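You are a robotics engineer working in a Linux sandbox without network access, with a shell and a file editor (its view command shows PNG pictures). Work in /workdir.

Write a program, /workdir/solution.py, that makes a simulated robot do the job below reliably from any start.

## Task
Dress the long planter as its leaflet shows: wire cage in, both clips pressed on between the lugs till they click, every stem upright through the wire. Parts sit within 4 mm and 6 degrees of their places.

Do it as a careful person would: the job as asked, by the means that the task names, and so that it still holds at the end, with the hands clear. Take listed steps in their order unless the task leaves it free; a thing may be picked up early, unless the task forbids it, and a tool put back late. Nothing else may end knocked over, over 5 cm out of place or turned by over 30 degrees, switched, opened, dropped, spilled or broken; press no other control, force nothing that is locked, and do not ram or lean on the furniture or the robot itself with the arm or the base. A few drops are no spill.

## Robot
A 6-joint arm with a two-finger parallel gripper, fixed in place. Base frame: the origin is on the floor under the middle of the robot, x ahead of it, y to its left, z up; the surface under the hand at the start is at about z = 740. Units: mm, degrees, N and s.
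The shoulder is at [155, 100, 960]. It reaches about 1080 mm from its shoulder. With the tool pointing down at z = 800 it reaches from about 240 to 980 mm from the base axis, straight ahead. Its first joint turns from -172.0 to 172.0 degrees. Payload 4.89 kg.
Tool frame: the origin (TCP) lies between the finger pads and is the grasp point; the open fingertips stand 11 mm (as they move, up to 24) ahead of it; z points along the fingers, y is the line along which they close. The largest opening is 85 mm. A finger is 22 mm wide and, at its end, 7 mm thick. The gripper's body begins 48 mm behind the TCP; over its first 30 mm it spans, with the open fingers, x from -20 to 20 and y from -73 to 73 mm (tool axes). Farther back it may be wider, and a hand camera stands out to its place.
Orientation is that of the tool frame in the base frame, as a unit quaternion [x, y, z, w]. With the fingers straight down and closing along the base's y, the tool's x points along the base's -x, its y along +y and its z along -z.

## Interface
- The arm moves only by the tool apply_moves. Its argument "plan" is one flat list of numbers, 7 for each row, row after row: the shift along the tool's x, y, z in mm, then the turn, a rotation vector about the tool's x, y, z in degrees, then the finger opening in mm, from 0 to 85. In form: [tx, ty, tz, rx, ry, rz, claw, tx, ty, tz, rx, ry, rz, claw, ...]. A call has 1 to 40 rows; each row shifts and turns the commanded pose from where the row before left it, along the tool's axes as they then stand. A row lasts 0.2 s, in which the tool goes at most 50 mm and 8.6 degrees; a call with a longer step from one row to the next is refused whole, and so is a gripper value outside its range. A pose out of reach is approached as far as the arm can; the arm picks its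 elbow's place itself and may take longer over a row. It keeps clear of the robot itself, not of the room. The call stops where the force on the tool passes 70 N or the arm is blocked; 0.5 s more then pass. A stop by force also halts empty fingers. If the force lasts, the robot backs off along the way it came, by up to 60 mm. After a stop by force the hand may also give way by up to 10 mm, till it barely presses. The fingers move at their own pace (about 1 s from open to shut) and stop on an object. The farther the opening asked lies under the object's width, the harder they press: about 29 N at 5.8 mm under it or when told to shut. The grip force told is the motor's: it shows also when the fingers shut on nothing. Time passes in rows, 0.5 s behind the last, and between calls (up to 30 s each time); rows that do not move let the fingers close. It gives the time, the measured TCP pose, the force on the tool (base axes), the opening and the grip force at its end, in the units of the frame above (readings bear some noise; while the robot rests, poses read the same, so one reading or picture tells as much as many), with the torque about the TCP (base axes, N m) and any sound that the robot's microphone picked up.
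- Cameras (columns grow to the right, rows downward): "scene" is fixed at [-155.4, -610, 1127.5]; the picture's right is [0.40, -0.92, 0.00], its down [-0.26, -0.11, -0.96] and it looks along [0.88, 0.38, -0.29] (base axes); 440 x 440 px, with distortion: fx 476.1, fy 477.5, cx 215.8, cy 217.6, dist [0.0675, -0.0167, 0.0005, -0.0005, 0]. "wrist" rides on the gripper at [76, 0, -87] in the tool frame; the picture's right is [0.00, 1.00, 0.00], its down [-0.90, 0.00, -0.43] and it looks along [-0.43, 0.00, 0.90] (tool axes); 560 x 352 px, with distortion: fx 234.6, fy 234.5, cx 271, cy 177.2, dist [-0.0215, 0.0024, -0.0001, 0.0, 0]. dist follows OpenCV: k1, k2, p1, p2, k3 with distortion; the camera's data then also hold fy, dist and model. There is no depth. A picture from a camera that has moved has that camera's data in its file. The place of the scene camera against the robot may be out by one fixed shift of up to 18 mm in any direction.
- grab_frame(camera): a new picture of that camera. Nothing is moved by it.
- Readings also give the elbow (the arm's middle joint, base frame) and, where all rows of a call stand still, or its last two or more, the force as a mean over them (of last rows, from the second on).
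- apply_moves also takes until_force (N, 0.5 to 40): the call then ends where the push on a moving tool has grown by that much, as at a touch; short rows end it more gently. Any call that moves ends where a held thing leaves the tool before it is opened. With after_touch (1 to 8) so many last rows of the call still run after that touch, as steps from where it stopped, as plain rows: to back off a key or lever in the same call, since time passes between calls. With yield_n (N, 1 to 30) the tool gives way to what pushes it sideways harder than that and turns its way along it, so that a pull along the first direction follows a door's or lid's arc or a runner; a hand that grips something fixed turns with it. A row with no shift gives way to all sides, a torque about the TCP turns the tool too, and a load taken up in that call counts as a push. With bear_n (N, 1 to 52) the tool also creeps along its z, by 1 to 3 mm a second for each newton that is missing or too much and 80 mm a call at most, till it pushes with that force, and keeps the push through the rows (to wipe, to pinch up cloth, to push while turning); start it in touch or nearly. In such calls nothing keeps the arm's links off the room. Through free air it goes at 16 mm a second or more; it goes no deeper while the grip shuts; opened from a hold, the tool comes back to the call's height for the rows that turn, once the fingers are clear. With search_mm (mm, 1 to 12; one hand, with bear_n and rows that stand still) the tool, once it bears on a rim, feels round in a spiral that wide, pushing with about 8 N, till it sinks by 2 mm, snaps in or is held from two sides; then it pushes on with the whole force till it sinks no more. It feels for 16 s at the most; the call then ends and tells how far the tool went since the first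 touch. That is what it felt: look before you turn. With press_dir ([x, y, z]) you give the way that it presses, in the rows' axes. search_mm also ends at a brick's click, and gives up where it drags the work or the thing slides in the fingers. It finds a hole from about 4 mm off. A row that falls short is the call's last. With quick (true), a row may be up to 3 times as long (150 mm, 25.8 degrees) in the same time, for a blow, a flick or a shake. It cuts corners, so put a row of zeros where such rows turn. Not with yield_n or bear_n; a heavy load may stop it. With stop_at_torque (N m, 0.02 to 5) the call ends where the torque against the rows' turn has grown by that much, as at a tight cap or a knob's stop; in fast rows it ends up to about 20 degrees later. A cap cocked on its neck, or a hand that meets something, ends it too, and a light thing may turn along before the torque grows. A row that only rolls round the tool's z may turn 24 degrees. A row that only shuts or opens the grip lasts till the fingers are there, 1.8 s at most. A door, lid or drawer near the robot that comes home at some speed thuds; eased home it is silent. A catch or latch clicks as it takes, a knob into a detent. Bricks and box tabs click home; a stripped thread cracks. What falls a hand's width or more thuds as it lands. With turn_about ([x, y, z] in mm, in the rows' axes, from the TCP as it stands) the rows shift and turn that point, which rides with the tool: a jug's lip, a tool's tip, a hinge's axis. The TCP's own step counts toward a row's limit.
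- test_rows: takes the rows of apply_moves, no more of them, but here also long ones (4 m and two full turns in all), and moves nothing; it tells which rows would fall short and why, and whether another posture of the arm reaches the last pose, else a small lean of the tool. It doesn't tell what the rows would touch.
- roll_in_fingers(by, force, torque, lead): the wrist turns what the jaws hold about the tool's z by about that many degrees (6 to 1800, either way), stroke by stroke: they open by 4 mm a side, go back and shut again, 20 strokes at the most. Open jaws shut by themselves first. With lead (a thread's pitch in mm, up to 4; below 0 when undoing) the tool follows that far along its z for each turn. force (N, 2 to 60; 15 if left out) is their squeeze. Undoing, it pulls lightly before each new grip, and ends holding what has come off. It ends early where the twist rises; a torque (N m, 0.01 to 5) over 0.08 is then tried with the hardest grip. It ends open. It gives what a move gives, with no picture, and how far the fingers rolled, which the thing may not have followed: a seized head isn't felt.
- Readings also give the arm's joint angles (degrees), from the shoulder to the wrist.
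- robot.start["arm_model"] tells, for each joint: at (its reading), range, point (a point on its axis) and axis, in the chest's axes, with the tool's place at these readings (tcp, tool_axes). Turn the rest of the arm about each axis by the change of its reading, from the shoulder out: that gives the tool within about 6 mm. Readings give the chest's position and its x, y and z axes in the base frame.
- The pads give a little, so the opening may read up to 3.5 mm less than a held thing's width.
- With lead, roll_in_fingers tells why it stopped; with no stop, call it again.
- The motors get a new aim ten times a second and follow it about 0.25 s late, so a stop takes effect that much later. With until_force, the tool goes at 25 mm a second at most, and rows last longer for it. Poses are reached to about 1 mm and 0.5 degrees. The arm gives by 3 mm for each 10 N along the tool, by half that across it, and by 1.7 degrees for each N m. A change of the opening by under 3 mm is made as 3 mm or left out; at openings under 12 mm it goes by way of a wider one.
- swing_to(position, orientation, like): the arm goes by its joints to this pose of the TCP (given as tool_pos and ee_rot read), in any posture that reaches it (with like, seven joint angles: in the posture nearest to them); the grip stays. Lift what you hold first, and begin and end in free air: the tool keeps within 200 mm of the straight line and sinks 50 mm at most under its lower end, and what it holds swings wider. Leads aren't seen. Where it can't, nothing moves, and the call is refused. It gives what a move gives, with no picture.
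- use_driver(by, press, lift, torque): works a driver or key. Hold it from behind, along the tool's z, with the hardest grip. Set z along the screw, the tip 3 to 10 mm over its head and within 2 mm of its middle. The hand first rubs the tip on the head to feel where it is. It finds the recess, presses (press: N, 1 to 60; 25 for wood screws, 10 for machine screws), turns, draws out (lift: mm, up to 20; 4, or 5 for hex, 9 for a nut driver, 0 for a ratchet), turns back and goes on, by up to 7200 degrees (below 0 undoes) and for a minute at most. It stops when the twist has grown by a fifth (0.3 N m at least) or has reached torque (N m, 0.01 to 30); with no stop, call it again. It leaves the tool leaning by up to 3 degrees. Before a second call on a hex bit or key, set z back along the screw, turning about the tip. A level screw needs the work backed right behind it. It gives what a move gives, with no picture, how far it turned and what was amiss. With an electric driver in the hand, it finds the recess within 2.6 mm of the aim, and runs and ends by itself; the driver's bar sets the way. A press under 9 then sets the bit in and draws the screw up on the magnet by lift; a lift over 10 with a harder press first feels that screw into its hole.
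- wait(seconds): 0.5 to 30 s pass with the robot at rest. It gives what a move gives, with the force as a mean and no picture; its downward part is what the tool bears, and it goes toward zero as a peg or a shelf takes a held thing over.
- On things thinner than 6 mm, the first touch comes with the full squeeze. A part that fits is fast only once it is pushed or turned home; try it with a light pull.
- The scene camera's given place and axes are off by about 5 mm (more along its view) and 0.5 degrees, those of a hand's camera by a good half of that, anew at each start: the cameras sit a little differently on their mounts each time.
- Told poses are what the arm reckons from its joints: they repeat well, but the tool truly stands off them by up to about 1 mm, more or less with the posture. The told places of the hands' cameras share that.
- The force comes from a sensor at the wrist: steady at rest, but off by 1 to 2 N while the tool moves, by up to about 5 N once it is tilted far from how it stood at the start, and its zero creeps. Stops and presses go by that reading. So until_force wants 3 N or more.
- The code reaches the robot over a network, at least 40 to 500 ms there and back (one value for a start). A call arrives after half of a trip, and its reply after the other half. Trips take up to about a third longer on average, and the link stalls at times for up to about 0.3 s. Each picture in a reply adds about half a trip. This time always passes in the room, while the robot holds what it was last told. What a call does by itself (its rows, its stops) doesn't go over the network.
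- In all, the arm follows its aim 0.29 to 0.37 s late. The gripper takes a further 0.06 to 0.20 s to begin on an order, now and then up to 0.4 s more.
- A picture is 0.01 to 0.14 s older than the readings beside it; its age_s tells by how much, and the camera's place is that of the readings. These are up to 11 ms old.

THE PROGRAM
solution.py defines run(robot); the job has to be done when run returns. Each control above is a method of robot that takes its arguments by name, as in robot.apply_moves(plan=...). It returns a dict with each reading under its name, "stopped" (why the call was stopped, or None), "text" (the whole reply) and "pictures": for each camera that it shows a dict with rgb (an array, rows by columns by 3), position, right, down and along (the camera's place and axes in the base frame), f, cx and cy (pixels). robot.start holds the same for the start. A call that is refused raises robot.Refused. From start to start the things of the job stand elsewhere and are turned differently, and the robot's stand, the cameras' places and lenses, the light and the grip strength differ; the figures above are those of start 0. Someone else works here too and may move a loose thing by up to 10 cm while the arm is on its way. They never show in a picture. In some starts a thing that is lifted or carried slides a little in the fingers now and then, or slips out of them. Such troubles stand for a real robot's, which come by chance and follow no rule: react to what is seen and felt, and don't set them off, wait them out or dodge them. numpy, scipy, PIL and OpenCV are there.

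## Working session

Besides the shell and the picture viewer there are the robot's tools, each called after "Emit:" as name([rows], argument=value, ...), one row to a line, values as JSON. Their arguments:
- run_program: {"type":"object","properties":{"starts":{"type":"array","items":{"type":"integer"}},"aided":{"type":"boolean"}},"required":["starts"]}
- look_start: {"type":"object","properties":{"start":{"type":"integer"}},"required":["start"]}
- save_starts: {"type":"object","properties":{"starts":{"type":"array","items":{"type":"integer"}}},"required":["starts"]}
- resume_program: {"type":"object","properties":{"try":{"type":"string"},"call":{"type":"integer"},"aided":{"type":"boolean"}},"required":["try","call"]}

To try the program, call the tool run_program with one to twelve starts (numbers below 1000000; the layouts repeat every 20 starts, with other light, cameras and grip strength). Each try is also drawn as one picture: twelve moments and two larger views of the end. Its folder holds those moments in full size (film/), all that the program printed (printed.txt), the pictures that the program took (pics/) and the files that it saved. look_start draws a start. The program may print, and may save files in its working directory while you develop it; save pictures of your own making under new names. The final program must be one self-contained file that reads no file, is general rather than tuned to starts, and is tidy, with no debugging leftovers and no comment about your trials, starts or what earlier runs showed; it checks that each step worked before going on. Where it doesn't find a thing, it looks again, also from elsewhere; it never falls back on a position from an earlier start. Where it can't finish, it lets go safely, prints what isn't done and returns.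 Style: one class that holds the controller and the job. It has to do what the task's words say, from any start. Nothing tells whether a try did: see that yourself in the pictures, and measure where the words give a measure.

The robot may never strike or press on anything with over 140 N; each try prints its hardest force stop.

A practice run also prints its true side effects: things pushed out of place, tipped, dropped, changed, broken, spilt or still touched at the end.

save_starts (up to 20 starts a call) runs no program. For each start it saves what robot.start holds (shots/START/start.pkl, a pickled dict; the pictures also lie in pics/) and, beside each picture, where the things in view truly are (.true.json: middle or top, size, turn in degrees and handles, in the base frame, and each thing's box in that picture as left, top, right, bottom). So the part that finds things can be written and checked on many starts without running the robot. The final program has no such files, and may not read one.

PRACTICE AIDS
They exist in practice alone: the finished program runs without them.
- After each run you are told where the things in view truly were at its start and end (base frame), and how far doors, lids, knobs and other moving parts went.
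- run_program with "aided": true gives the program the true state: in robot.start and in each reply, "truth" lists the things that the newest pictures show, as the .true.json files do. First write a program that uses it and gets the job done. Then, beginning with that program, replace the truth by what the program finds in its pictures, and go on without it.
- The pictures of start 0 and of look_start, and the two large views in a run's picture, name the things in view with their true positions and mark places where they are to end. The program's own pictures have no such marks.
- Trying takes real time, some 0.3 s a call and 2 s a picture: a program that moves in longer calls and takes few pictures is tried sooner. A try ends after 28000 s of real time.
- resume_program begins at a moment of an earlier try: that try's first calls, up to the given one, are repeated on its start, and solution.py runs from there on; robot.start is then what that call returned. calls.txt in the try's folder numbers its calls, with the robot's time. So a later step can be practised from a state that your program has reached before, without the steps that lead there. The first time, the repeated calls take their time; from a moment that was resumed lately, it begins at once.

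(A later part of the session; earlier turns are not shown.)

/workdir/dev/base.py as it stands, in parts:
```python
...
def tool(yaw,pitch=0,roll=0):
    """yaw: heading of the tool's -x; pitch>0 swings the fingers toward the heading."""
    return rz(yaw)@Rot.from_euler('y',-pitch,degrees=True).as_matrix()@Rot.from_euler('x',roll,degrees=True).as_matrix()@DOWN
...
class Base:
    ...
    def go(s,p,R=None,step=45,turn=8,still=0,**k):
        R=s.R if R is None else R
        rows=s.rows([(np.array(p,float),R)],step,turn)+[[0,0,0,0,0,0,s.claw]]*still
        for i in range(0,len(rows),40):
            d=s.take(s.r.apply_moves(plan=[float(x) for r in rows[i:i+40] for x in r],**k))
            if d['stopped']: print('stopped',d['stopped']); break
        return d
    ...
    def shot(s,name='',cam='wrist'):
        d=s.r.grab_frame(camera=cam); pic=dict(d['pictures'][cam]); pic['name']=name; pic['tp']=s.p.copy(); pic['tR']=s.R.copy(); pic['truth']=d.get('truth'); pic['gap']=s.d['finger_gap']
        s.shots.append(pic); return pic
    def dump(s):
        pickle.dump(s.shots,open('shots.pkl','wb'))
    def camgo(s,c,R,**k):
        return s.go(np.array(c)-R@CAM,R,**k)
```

Emit:
run_program(starts=[0], aided=true)

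```text
start 0: the program ran to its end; ended at 19 s after 16 calls; force stops 0; side effects: none; picture: runs/002_start0/film.png
truly, at the start (base frame, mm): long planter middle [653.0, -328.0, 783.0], turned -149.0 degrees; wire cage middle [509.0, -208.0, 790.0], turned -135.0 degrees; tall pink dahlia middle [722.0, -39.0, 845.0], turned -136.0 degrees; tall orange ranunculus middle [767.0, -86.0, 833.0], turned -136.0 degrees; tall orange ranunculus middle [429.0, -480.0, 833.0], turned -137.0 degrees; tall green sprig middle [814.0, -135.0, 845.0], turned -136.0 degrees; tall green sprig middle [476.0, -530.0, 845.0], turned -137.0 degrees; short white ranunculus middle [785.0, -189.0, 819.0], turned -136.0 degrees; short white ranunculus middle [533.0, -502.0, 819.0], turned -137.0 degrees; short white ranunculus middle [744.0, -148.0, 819.0], turned -136.0 degrees; short white ranunculus middle [493.0, -459.0, 819.0], turned -137.0 degrees; short red rose middle [704.0, -105.0, 813.0], turned -136.0 degrees; short red rose middle [453.0, -417.0, 813.0], turned -137.0 degrees; short red rose middle [663.0, -64.0, 813.0], turned -136.0 degrees; short red rose middle [414.0, -375.0, 813.0], turned -137.0 degrees; rim clip middle [626.0, -17.0, 756.0], turned -42.0 degrees
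truly, at the end (base frame, mm): long planter middle [653.0, -328.0, 783.0], turned -149.0 degrees; wire cage middle [509.0, -208.0, 790.0], turned -135.0 degrees; tall pink dahlia middle [722.0, -39.0, 845.0], turned -136.0 degrees; tall orange ranunculus middle [767.0, -86.0, 833.0], turned -136.0 degrees; tall orange ranunculus middle [429.0, -480.0, 833.0], turned -137.0 degrees; tall green sprig middle [814.0, -135.0, 845.0], turned -136.0 degrees; tall green sprig middle [476.0, -530.0, 845.0], turned -137.0 degrees; short white ranunculus middle [785.0, -189.0, 819.0], turned -136.0 degrees; short white ranunculus middle [533.0, -502.0, 819.0], turned -137.0 degrees; short white ranunculus middle [744.0, -148.0, 819.0], turned -136.0 degrees; short white ranunculus middle [493.0, -459.0, 819.0], turned -137.0 degrees; short red rose middle [704.0, -105.0, 813.0], turned -136.0 degrees; short red rose middle [453.0, -417.0, 813.0], turned -137.0 degrees; short red rose middle [663.0, -64.0, 813.0], turned -136.0 degrees; short red rose middle [414.0, -375.0, 813.0], turned -137.0 degrees; rim clip middle [626.0, -17.0, 756.0], turned -42.0 degrees
136.0, 'tilt': 3, 'foot_top_z': [745.0, 893.0]}, {'name': 'short white ranunculus', 'centre': [533.0, -502.0, 819.0], 'size': [35.0, 36.0, 145.0], 'yaw': -137.0, 'tilt': 3, 'foot_top_z': [745.0, 893.0]}, {'name': 'short white ranunculus', 'centre': [744.0, -148.0, 819.0], 'size': [35.0, 36.0, 145.0], 'yaw': -136.0, 'tilt': 3, 'foot_top_z': [745.0, 893.0]}, {'name': 'short white ranunculus', 'centre': [493.0, -459.0, 819.0], 'size': [35.0, 36.0, 145.0], 'yaw': -137.0, 'tilt': 3, 'foot_top_z': [745.0, 893.0]}, {'name': 'short red rose', 'centre': [704.0, -105.0, 813.0], 'size': [36.0, 36.0, 135.0], 'yaw': -136.0, 'tilt':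 3, 'foot_top_z': [745.0, 882.0]}, {'name': 'short red rose', 'centre': [453.0, -417.0, 813.0], 'size': [36.0, 36.0, 135.0], 'yaw': -137.0, 'tilt': 3, 'foot_top_z': [745.0, 882.0]}, {'name': 'short red rose', 'centre': [663.0, -64.0, 813.0], 'size': [36.0, 36.0, 135.0], 'yaw': -136.0, 'tilt': 3, 'foot_top_z': [745.0, 882.0]}, {'name': 'short red rose', 'centre': [414.0, -375.0, 813.0], 'size': [36.0, 36.0, 135.0], 'yaw': -137.0, 'tilt': 3, 'foot_top_z': [745.0, 882.0]}, {'name': 'rim clip', 'centre': [626.0, -17.0, 756.0], 'size': [14.0, 131.0, 33.0], 'yaw': -42.0, 'tilt': 0, 'foot_top_z': [740.0, 773.0]}]
time_s: 1.0
tool_pos: [431.1, -167.1, 1149.9]
ee_rot: [-0.001, 1.0, -0.001, 0.0]
force: [0.1, 0.4, -0.2]
wrist_torque: [-0.07, 0.0, -0.01]
finger_gap: 85.3
finger_force: 0.1
joint angles: [-43.5, -14.6, 0.0, 101.6, 87.0, 90.0, -43.5]
elbow: [-13.1, 79.0, 1371.0]
joints allow a turn about the tool's z of: [210.0, -130.0]
chest position: [-0.0, 0.2, 960.0]
chest axes: [[1.0, 0.0, 0.0], [0.0, 1.0, 0.0], [0.0, 0.0, 1.0]] dict_keys(['stopped', 'text', 'time_s', 'tool_pos', 'ee_rot', 'force', 'wrist_torque', 'finger_gap', 'finger_force', 'joint angles', 'elbow', "joints allow a turn about the tool's z of", 'chest position', 'chest axes', 'truth', 'pictures'])
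time_s: 3.3
tool_pos: [584.2, -264.8, 1150.2]
ee_rot: [0.385, 0.923, 0.002, -0.001]
force: [-0.7, 0.2, -0.1]
wrist_torque: [-0.01, -0.11, 0.0]
finger_gap: 85.3
finger_force: 0.0
joint angles: [-40.1, 10.9, 0.0, 76.8, 87.6, 89.8, 5.2]
elbow: [126.0, -47.2, 1376.9]
joints allow a turn about the tool's z of: [170.0, -180.0]
chest position: [-0.0, 0.2, 960.0]
chest axes: [[1.0, 0.0, 0.0], [0.0, 1.0, -0.0001], [0.0, 0.0001, 1.0]]
[ 0.12979874 -0.34206384  0.2       ]
[-49.4, 18.1, 0.0, 79.2, 132.1, 87.4, -3.9]
[-39.9, 21.1, 0.0, 75.4, 131.5, 93.0, 3.9]
[-31.1, 26.3, 0.0, 67.6, 128.1, 98.3, 11.6]
```

```bash
cd /workdir; ls -R runs/002_start0 | head -60; cat runs/002_start0/calls.txt; cat > dev/show.py <<'EOF'
import sys,pickle,cv2,numpy as np
# show.py run idx[,idx..] scale [cols] [flip]
S=pickle.load(open(f'{sys.argv[1]}/shots.pkl','rb'))
idx=[int(i) for i in sys.argv[2].split(',')]; sc=float(sys.argv[3]); cols=int(sys.argv[4]) if len(sys.argv)>4 else 1
ims=[]
for i in idx:
    im=S[i]['rgb'][:,:,::-1]
    if len(sys.argv)>5: im=im[::-1,::-1]
    im=cv2.resize(np.ascontiguousarray(im),None,fx=sc,fy=sc,interpolation=cv2.INTER_CUBIC)
    cv2.putText(im,f"{i} {S[i].get('name','')}",(5,18),0,0.6,(0,255,255),2); ims.append(im)
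H=max(i.shape[0] for i in ims); W=max(i.shape[1] for i in ims)
ims=[cv2.copyMakeBorder(i,0,H-i.shape[0],0,W-i.shape[1],0) for i in ims]
while len(ims)%cols: ims.append(ims[0]*0)
cv2.imwrite('v/a.png',np.vstack([np.hstack(ims[i:i+cols]) for i in range(0,len(ims),cols)]))
EOF
python3 dev/show.py runs/002_start0 0,1,2,3,4,5 1.4 2 f
```

```text
runs/002_start0:
calls.txt
film
film.png
pics
printed.txt
shots.pkl
solution.py

runs/002_start0/film:
00_0s.png
01_0s.png
02_6s.png
03_6s.png
04_6s.png
05_12s.png
06_12s.png
07_18s.png
08_18s.png
09_18s.png
10_19s.png
11_19s.png

runs/002_start0/pics:
000_scene.json
000_scene.png
000_wrist.json
000_wrist.png
003_wrist.json
003_wrist.png
006_wrist.json
006_wrist.png
008_wrist.json
008_wrist.png
010_wrist.json
010_wrist.png
014_wrist.json
014_wrist.png
016_wrist.json
016_wrist.png
019_wrist.json
019_wrist.png
1 1.0 s apply_moves
2 3.3 s apply_moves
3 3.6 s grab_frame
4 5.6 s apply_moves
5 5.9 s grab_frame
6 7.6 s apply_moves
7 7.8 s grab_frame
8 9.5 s apply_moves
9 9.8 s grab_frame
10 11.9 s apply_moves
11 13.8 s apply_moves
12 14.1 s grab_frame
13 16.1 s apply_moves
14 16.4 s grab_frame
15 18.2 s apply_moves
16 18.5 s grab_frame
```

View /workdir/v/a.png

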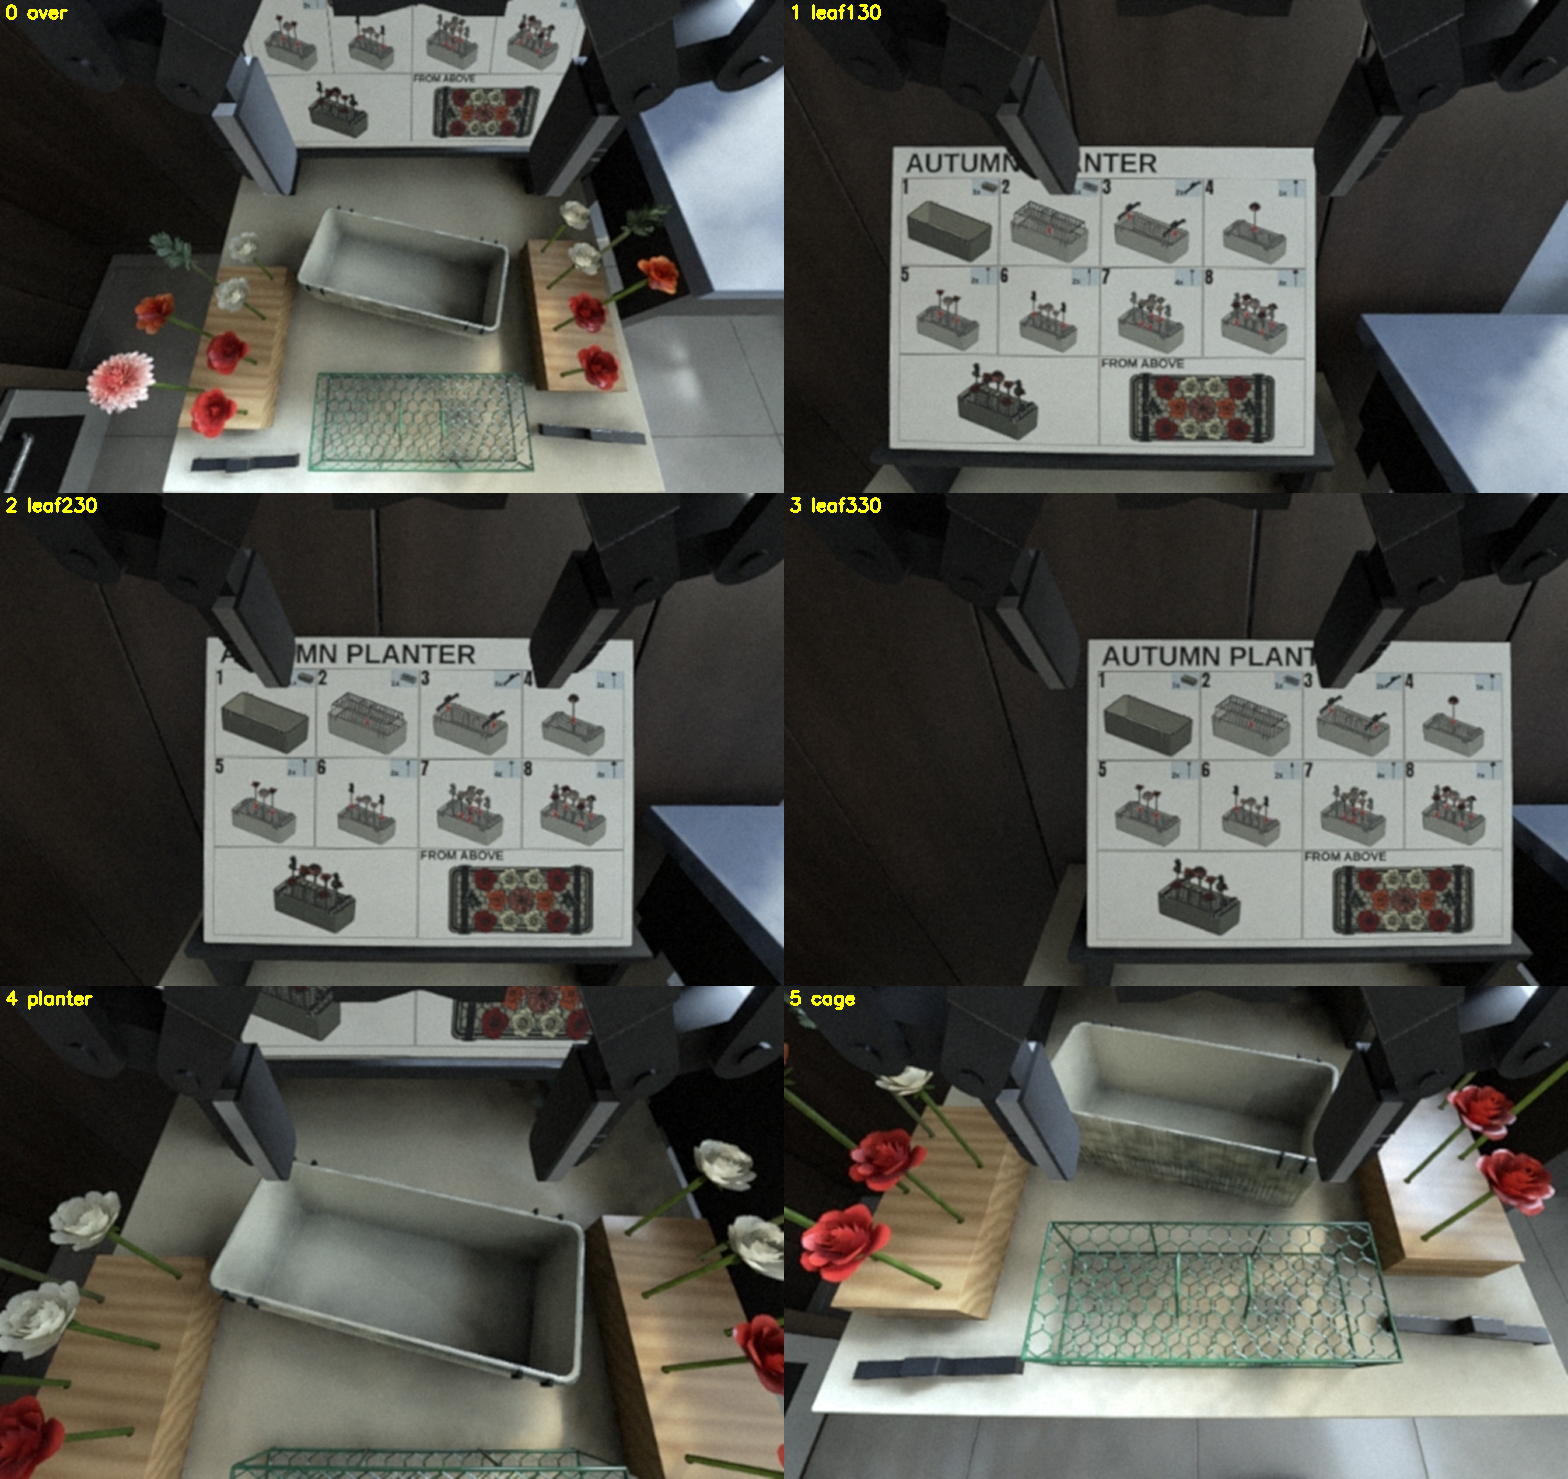

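View /workdir/runs/002_start0/film.png

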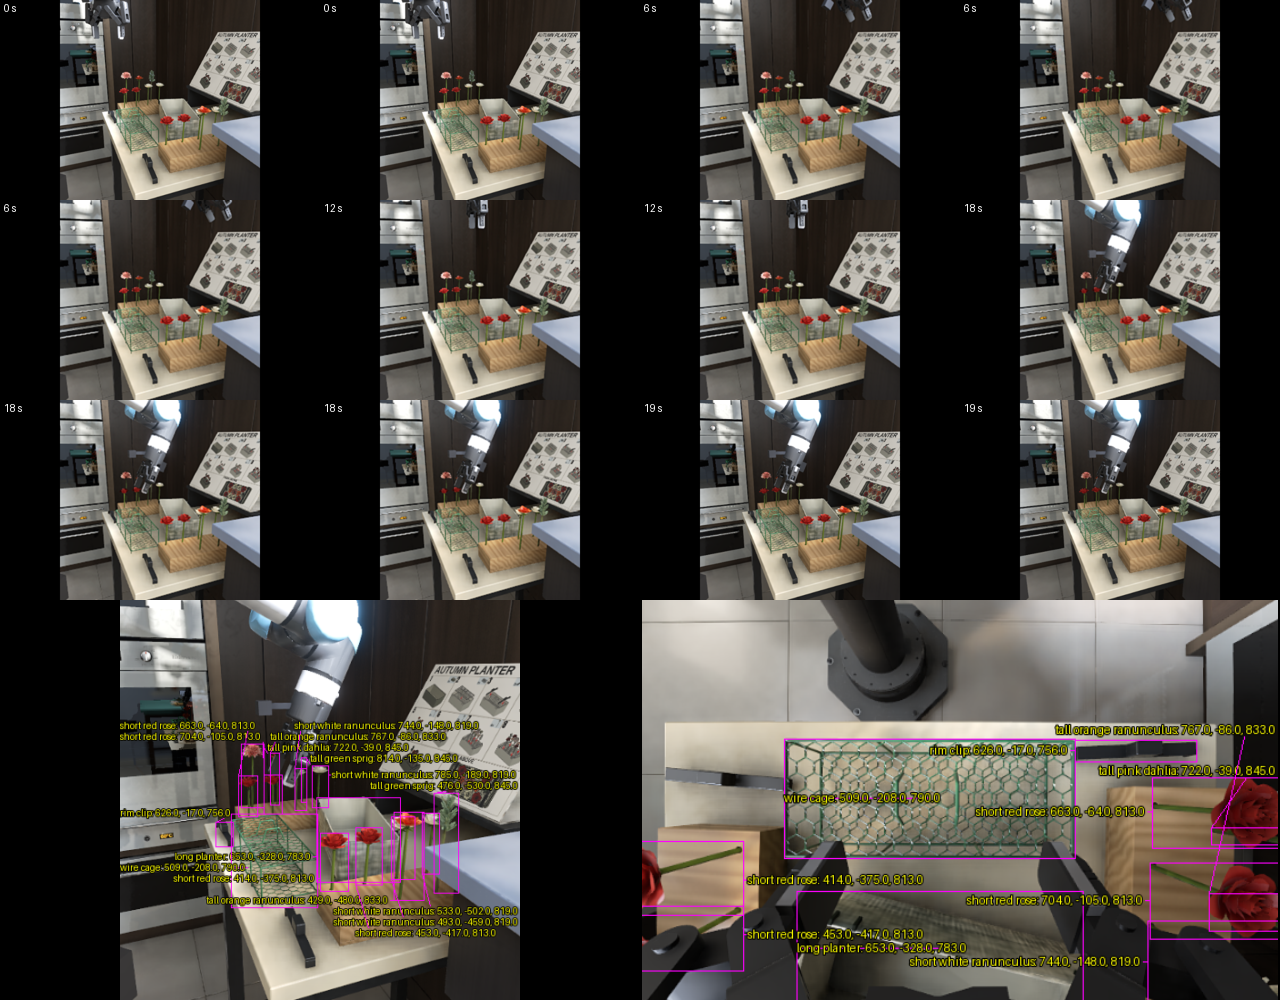

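```bash
cd /workdir; cat > dev/geo.py <<'EOF'
import numpy as np,cv2,pickle
def K(p): return np.array([[p['f'],0,p['cx']],[0,p['fy'],p['cy']],[0,0,1.]])
def Rc(p):
    R=np.array([p['right'],p['down'],p['along']],float); u,_,v=np.linalg.svd(R); return u@v
def rays(p,px):
    n=cv2.undistortPoints(np.array(px,float).reshape(-1,1,2),K(p),np.array(p['dist'],float)).reshape(-1,2)
    d=np.c_[n,np.ones(len(n))]@Rc(p); return d/np.linalg.norm(d,axis=1)[:,None]
def proj(p,X):
    X=np.asarray(X,float); c=(X.reshape(-1,3)-p['position'])@Rc(p).T
    x,y=c[:,0]/c[:,2],c[:,1]/c[:,2]; k1,k2,p1,p2,k3=p['dist']; r=x*x+y*y; g=1+k1*r+k2*r*r
    return np.stack([p['f']*(x*g+2*p1*x*y+p2*(r+2*x*x))+p['cx'],p['fy']*(y*g+p1*(r+2*y*y)+2*p2*x*y)+p['cy']],-1).reshape(X.shape[:-1]+(2,))
def tri(obs):
    A=np.zeros((3,3));b=np.zeros(3)
    for p,px in obs:
        d=rays(p,px)[0]; M=np.eye(3)-np.outer(d,d); A+=M; b+=M@p['position']
    return np.linalg.solve(A,b)
def onz(p,px,z):
    d=rays(p,px); return p['position']+d*((z-p['position'][2])/d[:,2])[:,None]
def touv(X):
    X=np.asarray(X,float); return np.stack([(X[...,0]-X[...,1])/2**.5,(X[...,0]+X[...,1])/2**.5,X[...,2]],-1)
def uv(u,v,z): return np.array([(u+v)/2**.5,(v-u)/2**.5,z])
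def ortho(p,o,ex,ey,w,h,res):
    a,b=np.meshgrid((np.arange(int(w/res))+.5)*res-w/2,(np.arange(int(h/res))+.5)*res-h/2)
    X=o+a[...,None]*ex+b[...,None]*ey
    m=proj(p,X).astype(np.float32)
    return cv2.remap(np.ascontiguousarray(p['rgb']),m[...,0],m[...,1],cv2.INTER_CUBIC)
def load(r): return pickle.load(open(r+'/shots.pkl','rb'))
def rz(a):
    c,s=np.cos(np.radians(a)),np.sin(np.radians(a)); return np.array([[c,-s,0],[s,c,0],[0,0,1]])
EOF
cd dev; python3 -c "
from geo import *
S=load('../runs/002_start0')
def f(x,y,ox,oy): return [559-((x-ox)/1.4-.15),351-((y-oy)/1.4-.15)]
for a,b in [((893,147),(1087,640)),((890,448),(1086,945)),((1314,455),(1511,947)),((1313,149),(1509,642))]:
    print(touv(tri([(S[1],f(*a,784,0)),(S[3],f(*b,784,493))])))
"
```

```text
[1011.20195934  427.9750121  1124.36501532]
[859.63537828 428.91130947 861.11121468]
[854.29364065   4.5245185  862.21338334]
[1002.51572057    7.83855096 1125.68518267]
```

```bash
cd /workdir; cat > dev/e1.py <<'EOF'
def run(robot):
    b=Base(robot)
    d=b.go([b.p[0],b.p[1],1150])
    d=b.go(uv(600,226,1150),tool(-45))
    b.camgo(uv(680,226,1150),tool(-45,55))
    n=np.array([-.866,0,.5]); e=np.array([.5,0,.866])
    for s,vs in ((245,(375,270,165,60)),(150,(60,165,270,375)),(55,(320,150,130,110,90))):
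      for v in vs:
        c=np.array([857,v,861])+e*(s-8)+n*130
        b.camgo(uv(*c),tool(-45,58)); b.shot('leaf%d %d'%(s,v))
    b.camgo(uv(680,226,1150),tool(-45,55))
    b.go(uv(600,226,1150),tool(-45))
    for v in (150,220,290):
      for u,pi in ((440,0),(506,-25),(560,-35)):
        b.camgo(uv(u,v,985),tool(-45,pi)); b.shot('cage')
    b.camgo(uv(380,220,950),tool(-45,20)); b.shot('cage')
    b.camgo(uv(340,220,870),tool(-45,45)); b.shot('cage')
    b.camgo(uv(340,420,870),tool(-45,20)); b.shot('clip')
    b.camgo(uv(320,420,800),tool(-45,50)); b.shot('clip')
    b.camgo(uv(340,420,900),tool(-45,20))
    b.camgo(uv(400,430,920),tool(-45,0)); b.shot('clip')
    b.go(uv(500,300,1050),tool(-45))
    for v in (140,226,310):
      for u,pi in ((570,0),(620,0),(690,-20)):
        b.camgo(uv(u,v,985),tool(-45,pi)); b.shot('planter')
    b.dump()
EOF
cat dev/base.py dev/e1.py > solution.py
```

```text
(no output)
```

Emit:
run_program(starts=[7])

```text
start 7: the program ran to its end; ended at 94 s after 79 calls; force stops 0; side effects: none; picture: runs/003_start7/film.png
truly, at the start (base frame, mm): long planter middle [650.0, -312.0, 783.0], turned -135.0 degrees; wire cage middle [522.0, -207.0, 790.0], turned -134.0 degrees; tall pink dahlia middle [744.0, -56.0, 845.0], turned -139.0 degrees; tall orange ranunculus middle [786.0, -104.0, 833.0], turned -139.0 degrees; tall orange ranunculus middle [476.0, -496.0, 833.0], turned -141.0 degrees; tall green sprig middle [830.0, -156.0, 845.0], turned -139.0 degrees; tall green sprig middle [518.0, -549.0, 845.0], turned -141.0 degrees; short white ranunculus middle [797.0, -209.0, 819.0], turned -139.0 degrees; short white ranunculus middle [577.0, -526.0, 819.0], turned -141.0 degrees; short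 white ranunculus middle [760.0, -165.0, 819.0], turned -139.0 degrees; short white ranunculus middle [541.0, -480.0, 819.0], turned -141.0 degrees; short red rose middle [722.0, -121.0, 813.0], turned -139.0 degrees; short red rose middle [505.0, -435.0, 813.0], turned -141.0 degrees; short red rose middle [684.0, -77.0, 813.0], turned -139.0 degrees; short red rose middle [468.0, -390.0, 813.0], turned -141.0 degrees; rim clip middle [640.0, 0.0, 756.0], turned -52.0 degrees
truly, at the end (base frame, mm): long planter middle [650.0, -312.0, 783.0], turned -135.0 degrees; wire cage middle [522.0, -207.0, 790.0], turned -134.0 degrees; tall pink dahlia middle [744.0, -56.0, 845.0], turned -139.0 degrees; tall orange ranunculus middle [786.0, -104.0, 833.0], turned -139.0 degrees; tall orange ranunculus middle [476.0, -496.0, 833.0], turned -141.0 degrees; tall green sprig middle [830.0, -156.0, 845.0], turned -139.0 degrees; tall green sprig middle [518.0, -549.0, 845.0], turned -141.0 degrees; short white ranunculus middle [797.0, -209.0, 819.0], turned -139.0 degrees; short white ranunculus middle [577.0, -526.0, 819.0], turned -141.0 degrees; short white ranunculus middle [760.0, -165.0, 819.0], turned -139.0 degrees; short white ranunculus middle [541.0, -480.0, 819.0], turned -141.0 degrees; short red rose middle [722.0, -121.0, 813.0], turned -139.0 degrees; short red rose middle [505.0, -435.0, 813.0], turned -141.0 degrees; short red rose middle [684.0, -77.0, 813.0], turned -139.0 degrees; short red rose middle [468.0, -390.0, 813.0], turned -141.0 degrees; rim clip middle [640.0, 0.0, 756.0], turned -52.0 degrees
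```

```bash
cd /workdir/dev; python3 -c "
from geo import *
S=load('../runs/003_start7')
e=uv(.5,0,.866); ex=uv(0,-1,0)
o=uv(857,217,861)
out=[]
for s,idx,vs in ((232,range(0,4),(372,270,165,62)),(142,range(7,3,-1),(372,270,165,62))):
    out.append(np.hstack([ortho(S[i],uv(857,v,861)+e*s,ex,-e,106,94,.28) for i,v in zip(idx,vs)]))
cv2.imwrite('../v/a.png',np.vstack(out)[:,:,::-1])
a=ortho(S[8],uv(857,315,861)+e*52,ex,-e,130,100,.2)
b=ortho(S[11],uv(857,115,861)+e*52,ex,-e,180,100,.2)
cv2.imwrite('../v/b.png',np.hstack([a,b])[:,:,::-1])
"
```

```text
(no output)
```

View /workdir/v/a.png

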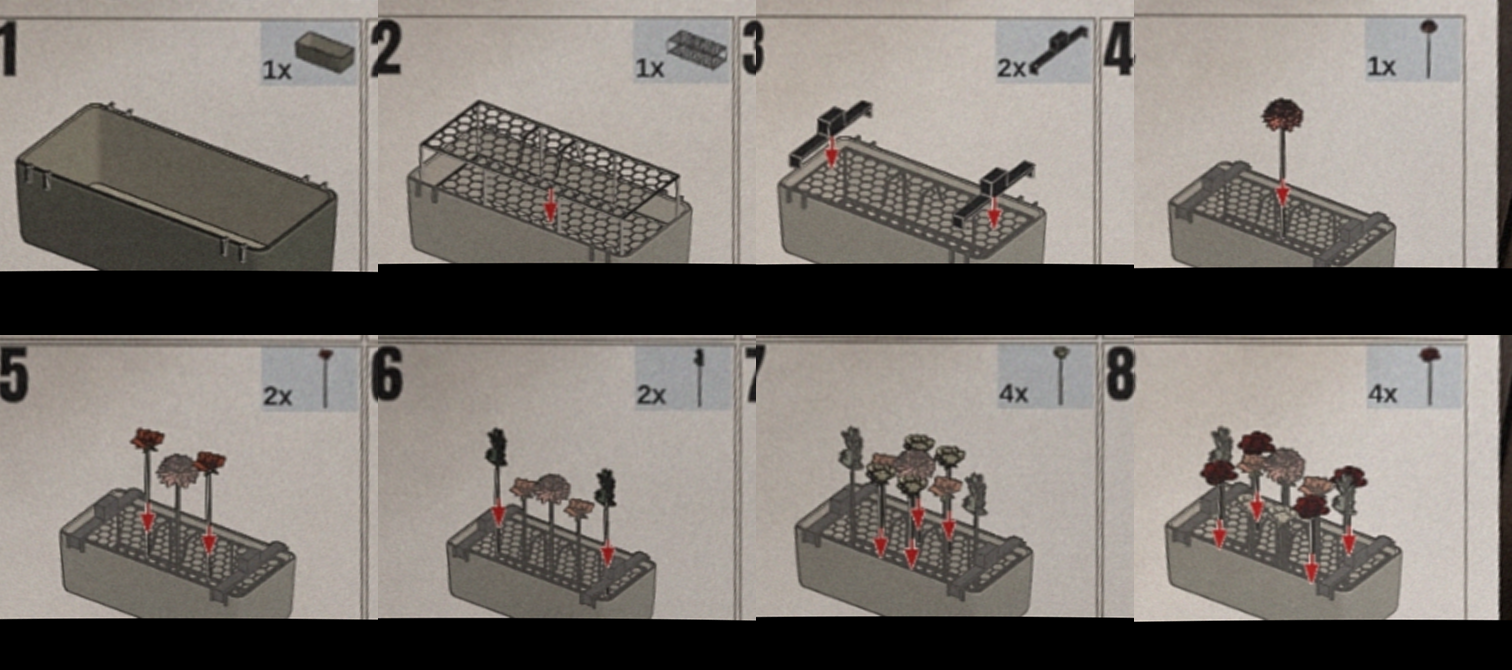

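View /workdir/v/b.png

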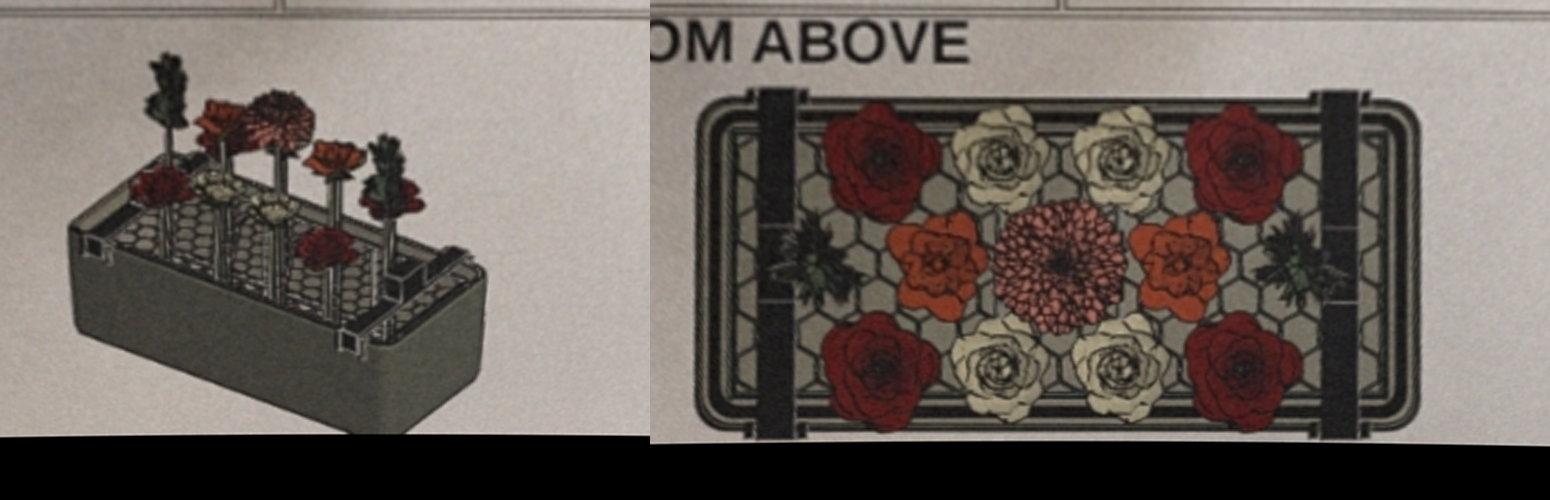

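```bash
cd /workdir; python3 dev/show.py runs/003_start7 16,17,22,23,24,25 1.4 2 f; cp v/a.png v/b.png;  python3 dev/show.py runs/003_start7 26,27,30,32 1.4 2 f
```

```text
(no output)
```

View /workdir/v/b.png

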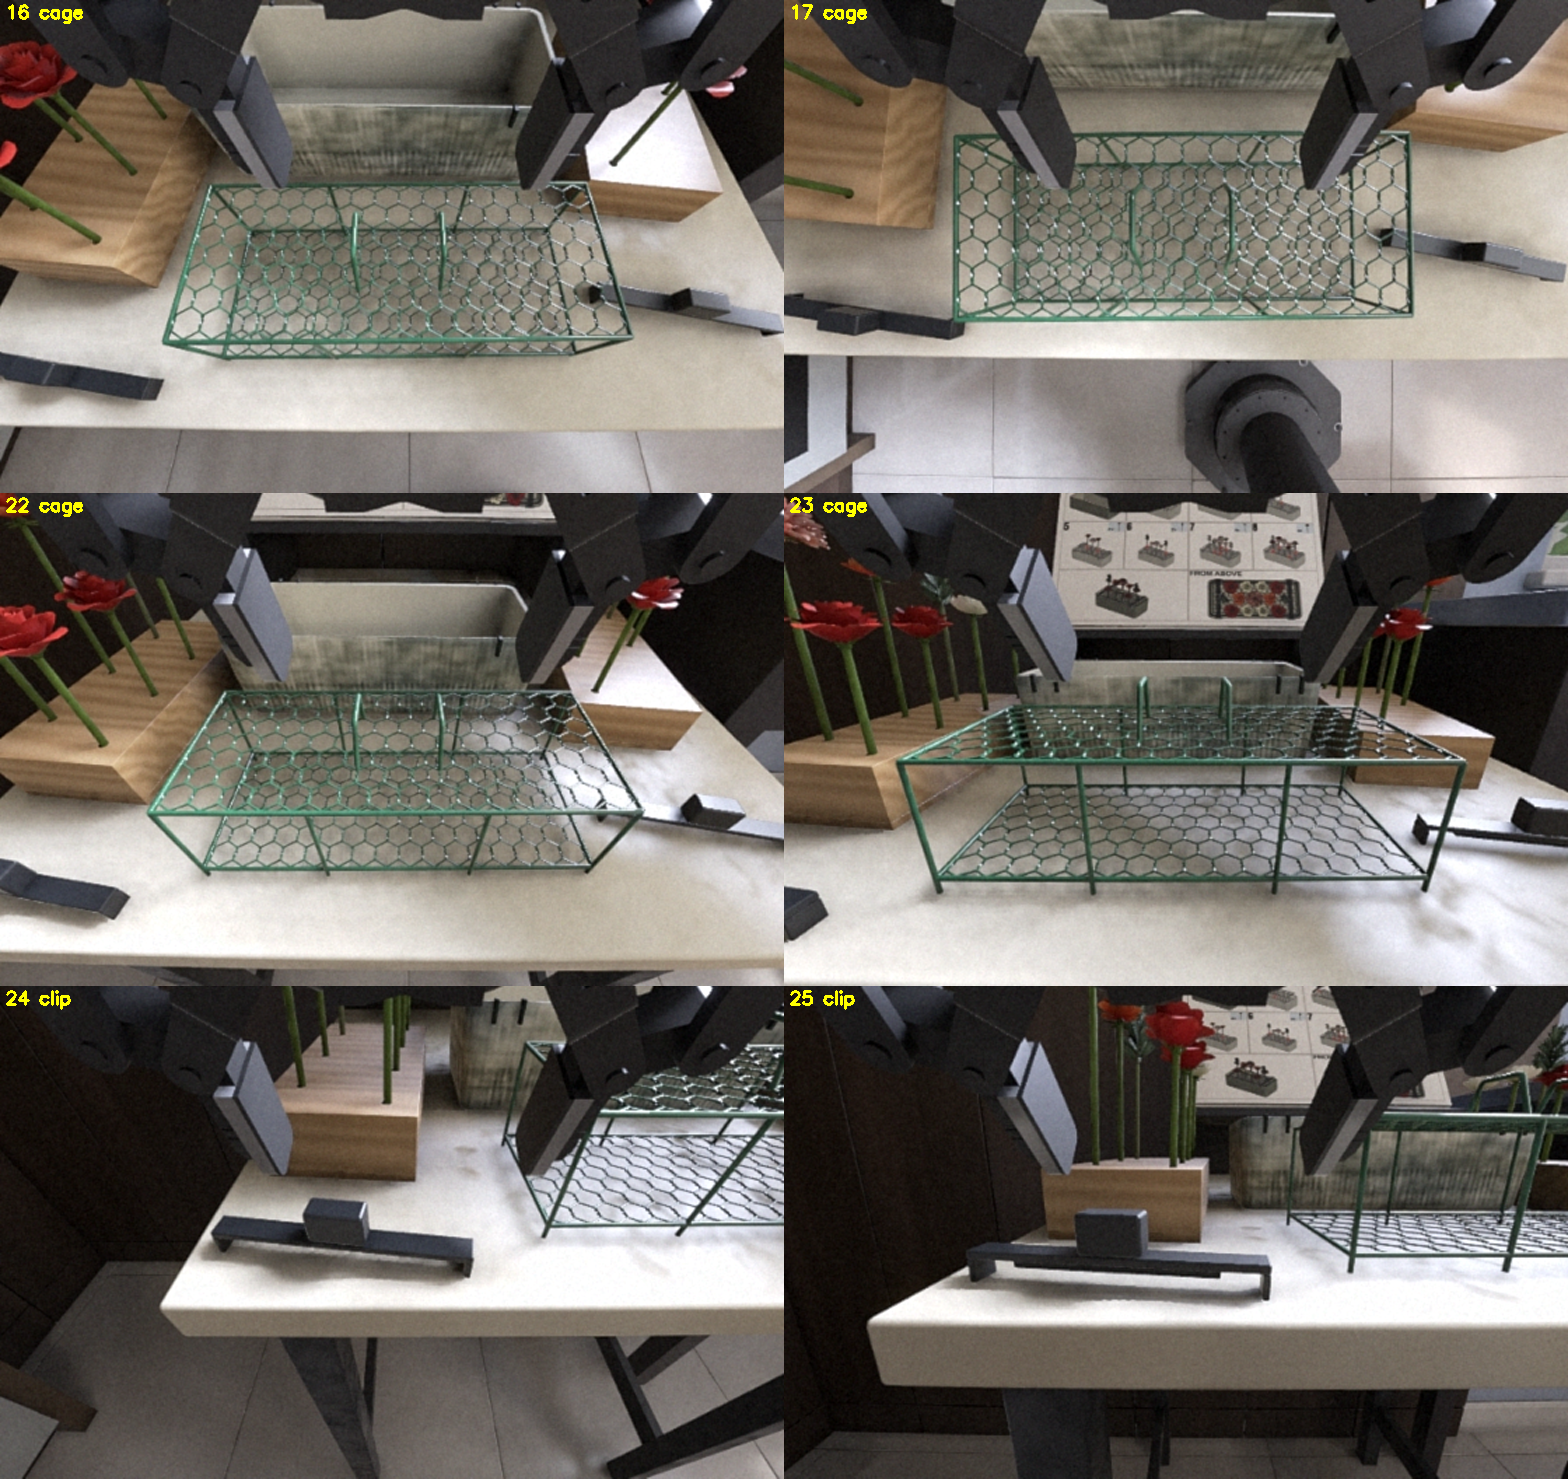

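View /workdir/v/a.png

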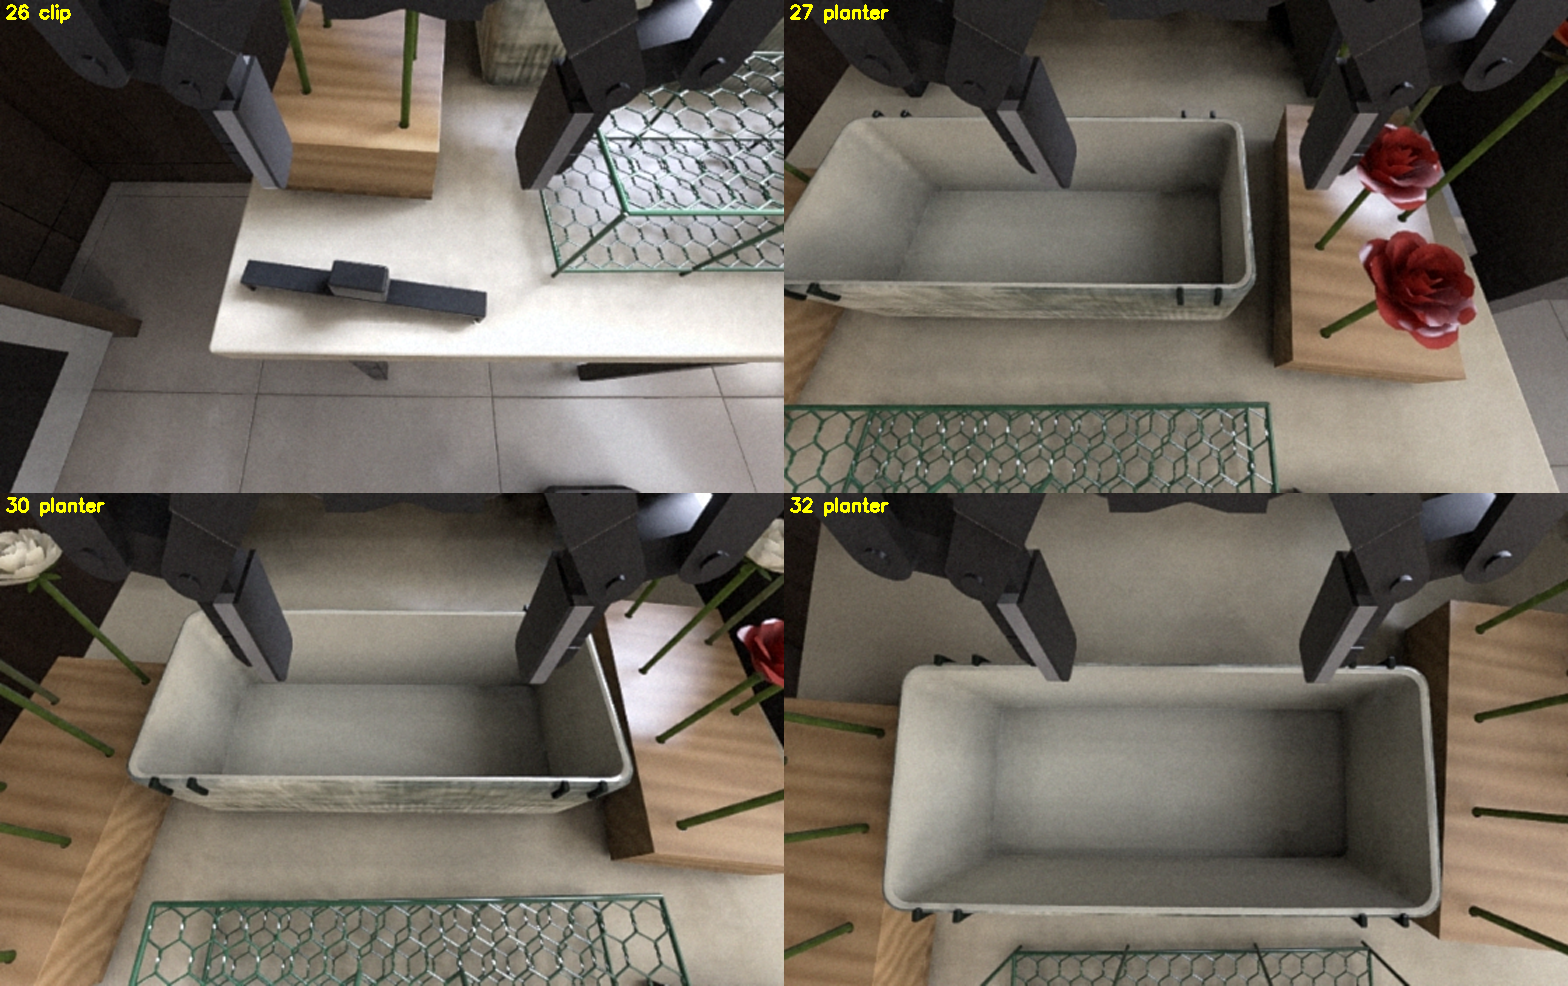

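```bash
cd /workdir/dev; python3 -c "
from geo import *
S=load('../runs/003_start7')
def f(x,y,k): 
    ox,oy=784*(k%2),493*(k//2); return [559-((x-ox)/1.4-.15),351-((y-oy)/1.4-.15)]
I=[16,17,22,23,24,25]
def T(*o): return tri([(S[I[k]],f(x,y,k)) for k,x,y in o])
c=np.array([522,-207,0]);R=rz(46)
for n,o in dict(tnl=[(0,164,342),(1,955,320),(2,150,813),(3,899,761)],tnr=[(0,632,337),(1,1413,317),(2,642,811),(3,1465,760)],tfl=[(0,210,186),(1,957,135),(2,224,692)],tfr=[(0,586,182),(1,1410,131),(2,566,691)],
  bnl=[(2,205,867),(3,937,881),(1,1014,300)],bnr=[(2,591,867),(3,1426,878),(1,1353,298)],bfl=[(2,247,754),(3,1026,787),(0,248,231)],post=[(2,309,813),(3,1079,762)],post2=[(2,488,813),(3,1286,762)],
  h1=[(0,355,214),(2,357,700),(3,1143,679)],h2=[(0,441,212),(2,438,697),(3,1224,678)],hb=[(0,358,290),(2,359,768),(3,1140,741)]).items():
    print(n,((T(*o)-c)@R).round(1))
c=np.array([640,0,0]);R=rz(38)
I=[26,27,30,32,24,25]
for n,o in dict(blk_nl=[(0,329,282),(4,304,1212),(5,1078,1216)],blk_nr=[(0,386,288),(4,359,1217),(5,1140,1216)],blk_fr=[(0,388,267),(4,367,1204),(5,1147,1210)],blkb=[(0,385,302),(4,361,1247),(5,1141,1257)],endr=[(0,486,316),(4,473,1259),(5,1271,1264)],endl=[(0,241,281),(4,212,1234),(5,965,1251)],footr=[(4,469,1277),(5,1268,1299)]).items():
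    print(n,((T(*o)-c)@R).round(1))
c=np.array([650,-312,0]);R=rz(45)
for n,o in dict(l1=[(1,1181,290),(2,564,783),(3,1362,917)],l2=[(1,1220,290),(2,604,784),(3,1407,917)],l3=[(2,152,781),(3,917,910)],l4=[(2,192,781),(3,958,911)],l5=[(1,1213,113),(3,1391,659)],floor=[(1,1221,192),(3,1342,711),(2,540,686)]).items():
    print(n,((T(*o)-c)@R).round(1))
a=ortho(S[17],np.array([522,-207,818]),rz(46)[:,0],-rz(46)[:,1],260,115,.2)
b=ortho(S[32],np.array([650,-312,827]),rz(45)[:,0],-rz(45)[:,1],290,140,.2*290/260)
cv2.imwrite('../v/a.png',np.vstack([a,b[:,:1300]])[:,:,::-1])
"
```

```text
tnl [121.1  48.1 813.7]
tnr [-119.8   50.1  813.6]
tfl [121.3 -50.3 811.9]
tfr [-119.7  -47.7  813.7]
bnl [122.6  47.2 749.4]
bnr [-119.9   50.   750.1]
bfl [123.7 -49.6 749.4]
post [ 44.   48.7 813.3]
post2 [-43.   49.6 813.1]
h1 [ 22.9 -10.7 837.5]
h2 [-22.6 -11.1 838.2]
hb [ 22.1  21.2 812.9]
blk_nl [ 12.2   4.6 773.1]
blk_nr [-13.9   4.8 773.5]
blk_fr [-14.3  -5.5 773.4]
blkb [-13.7   7.1 757. ]
endr [-65.1   7.7 756.4]
endl [ 63.9   5.9 755.8]
footr [-64.9   7.8 742.2]
l1 [-94.5  61.1 824.9]
l2 [-114.8   61.4  825.5]
l3 [117.3  59.1 824. ]
l4 [ 96.5  59.1 824.3]
l5 [-115.8  -63.   824.4]
floor [-127.5  -49.5  750. ]
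```

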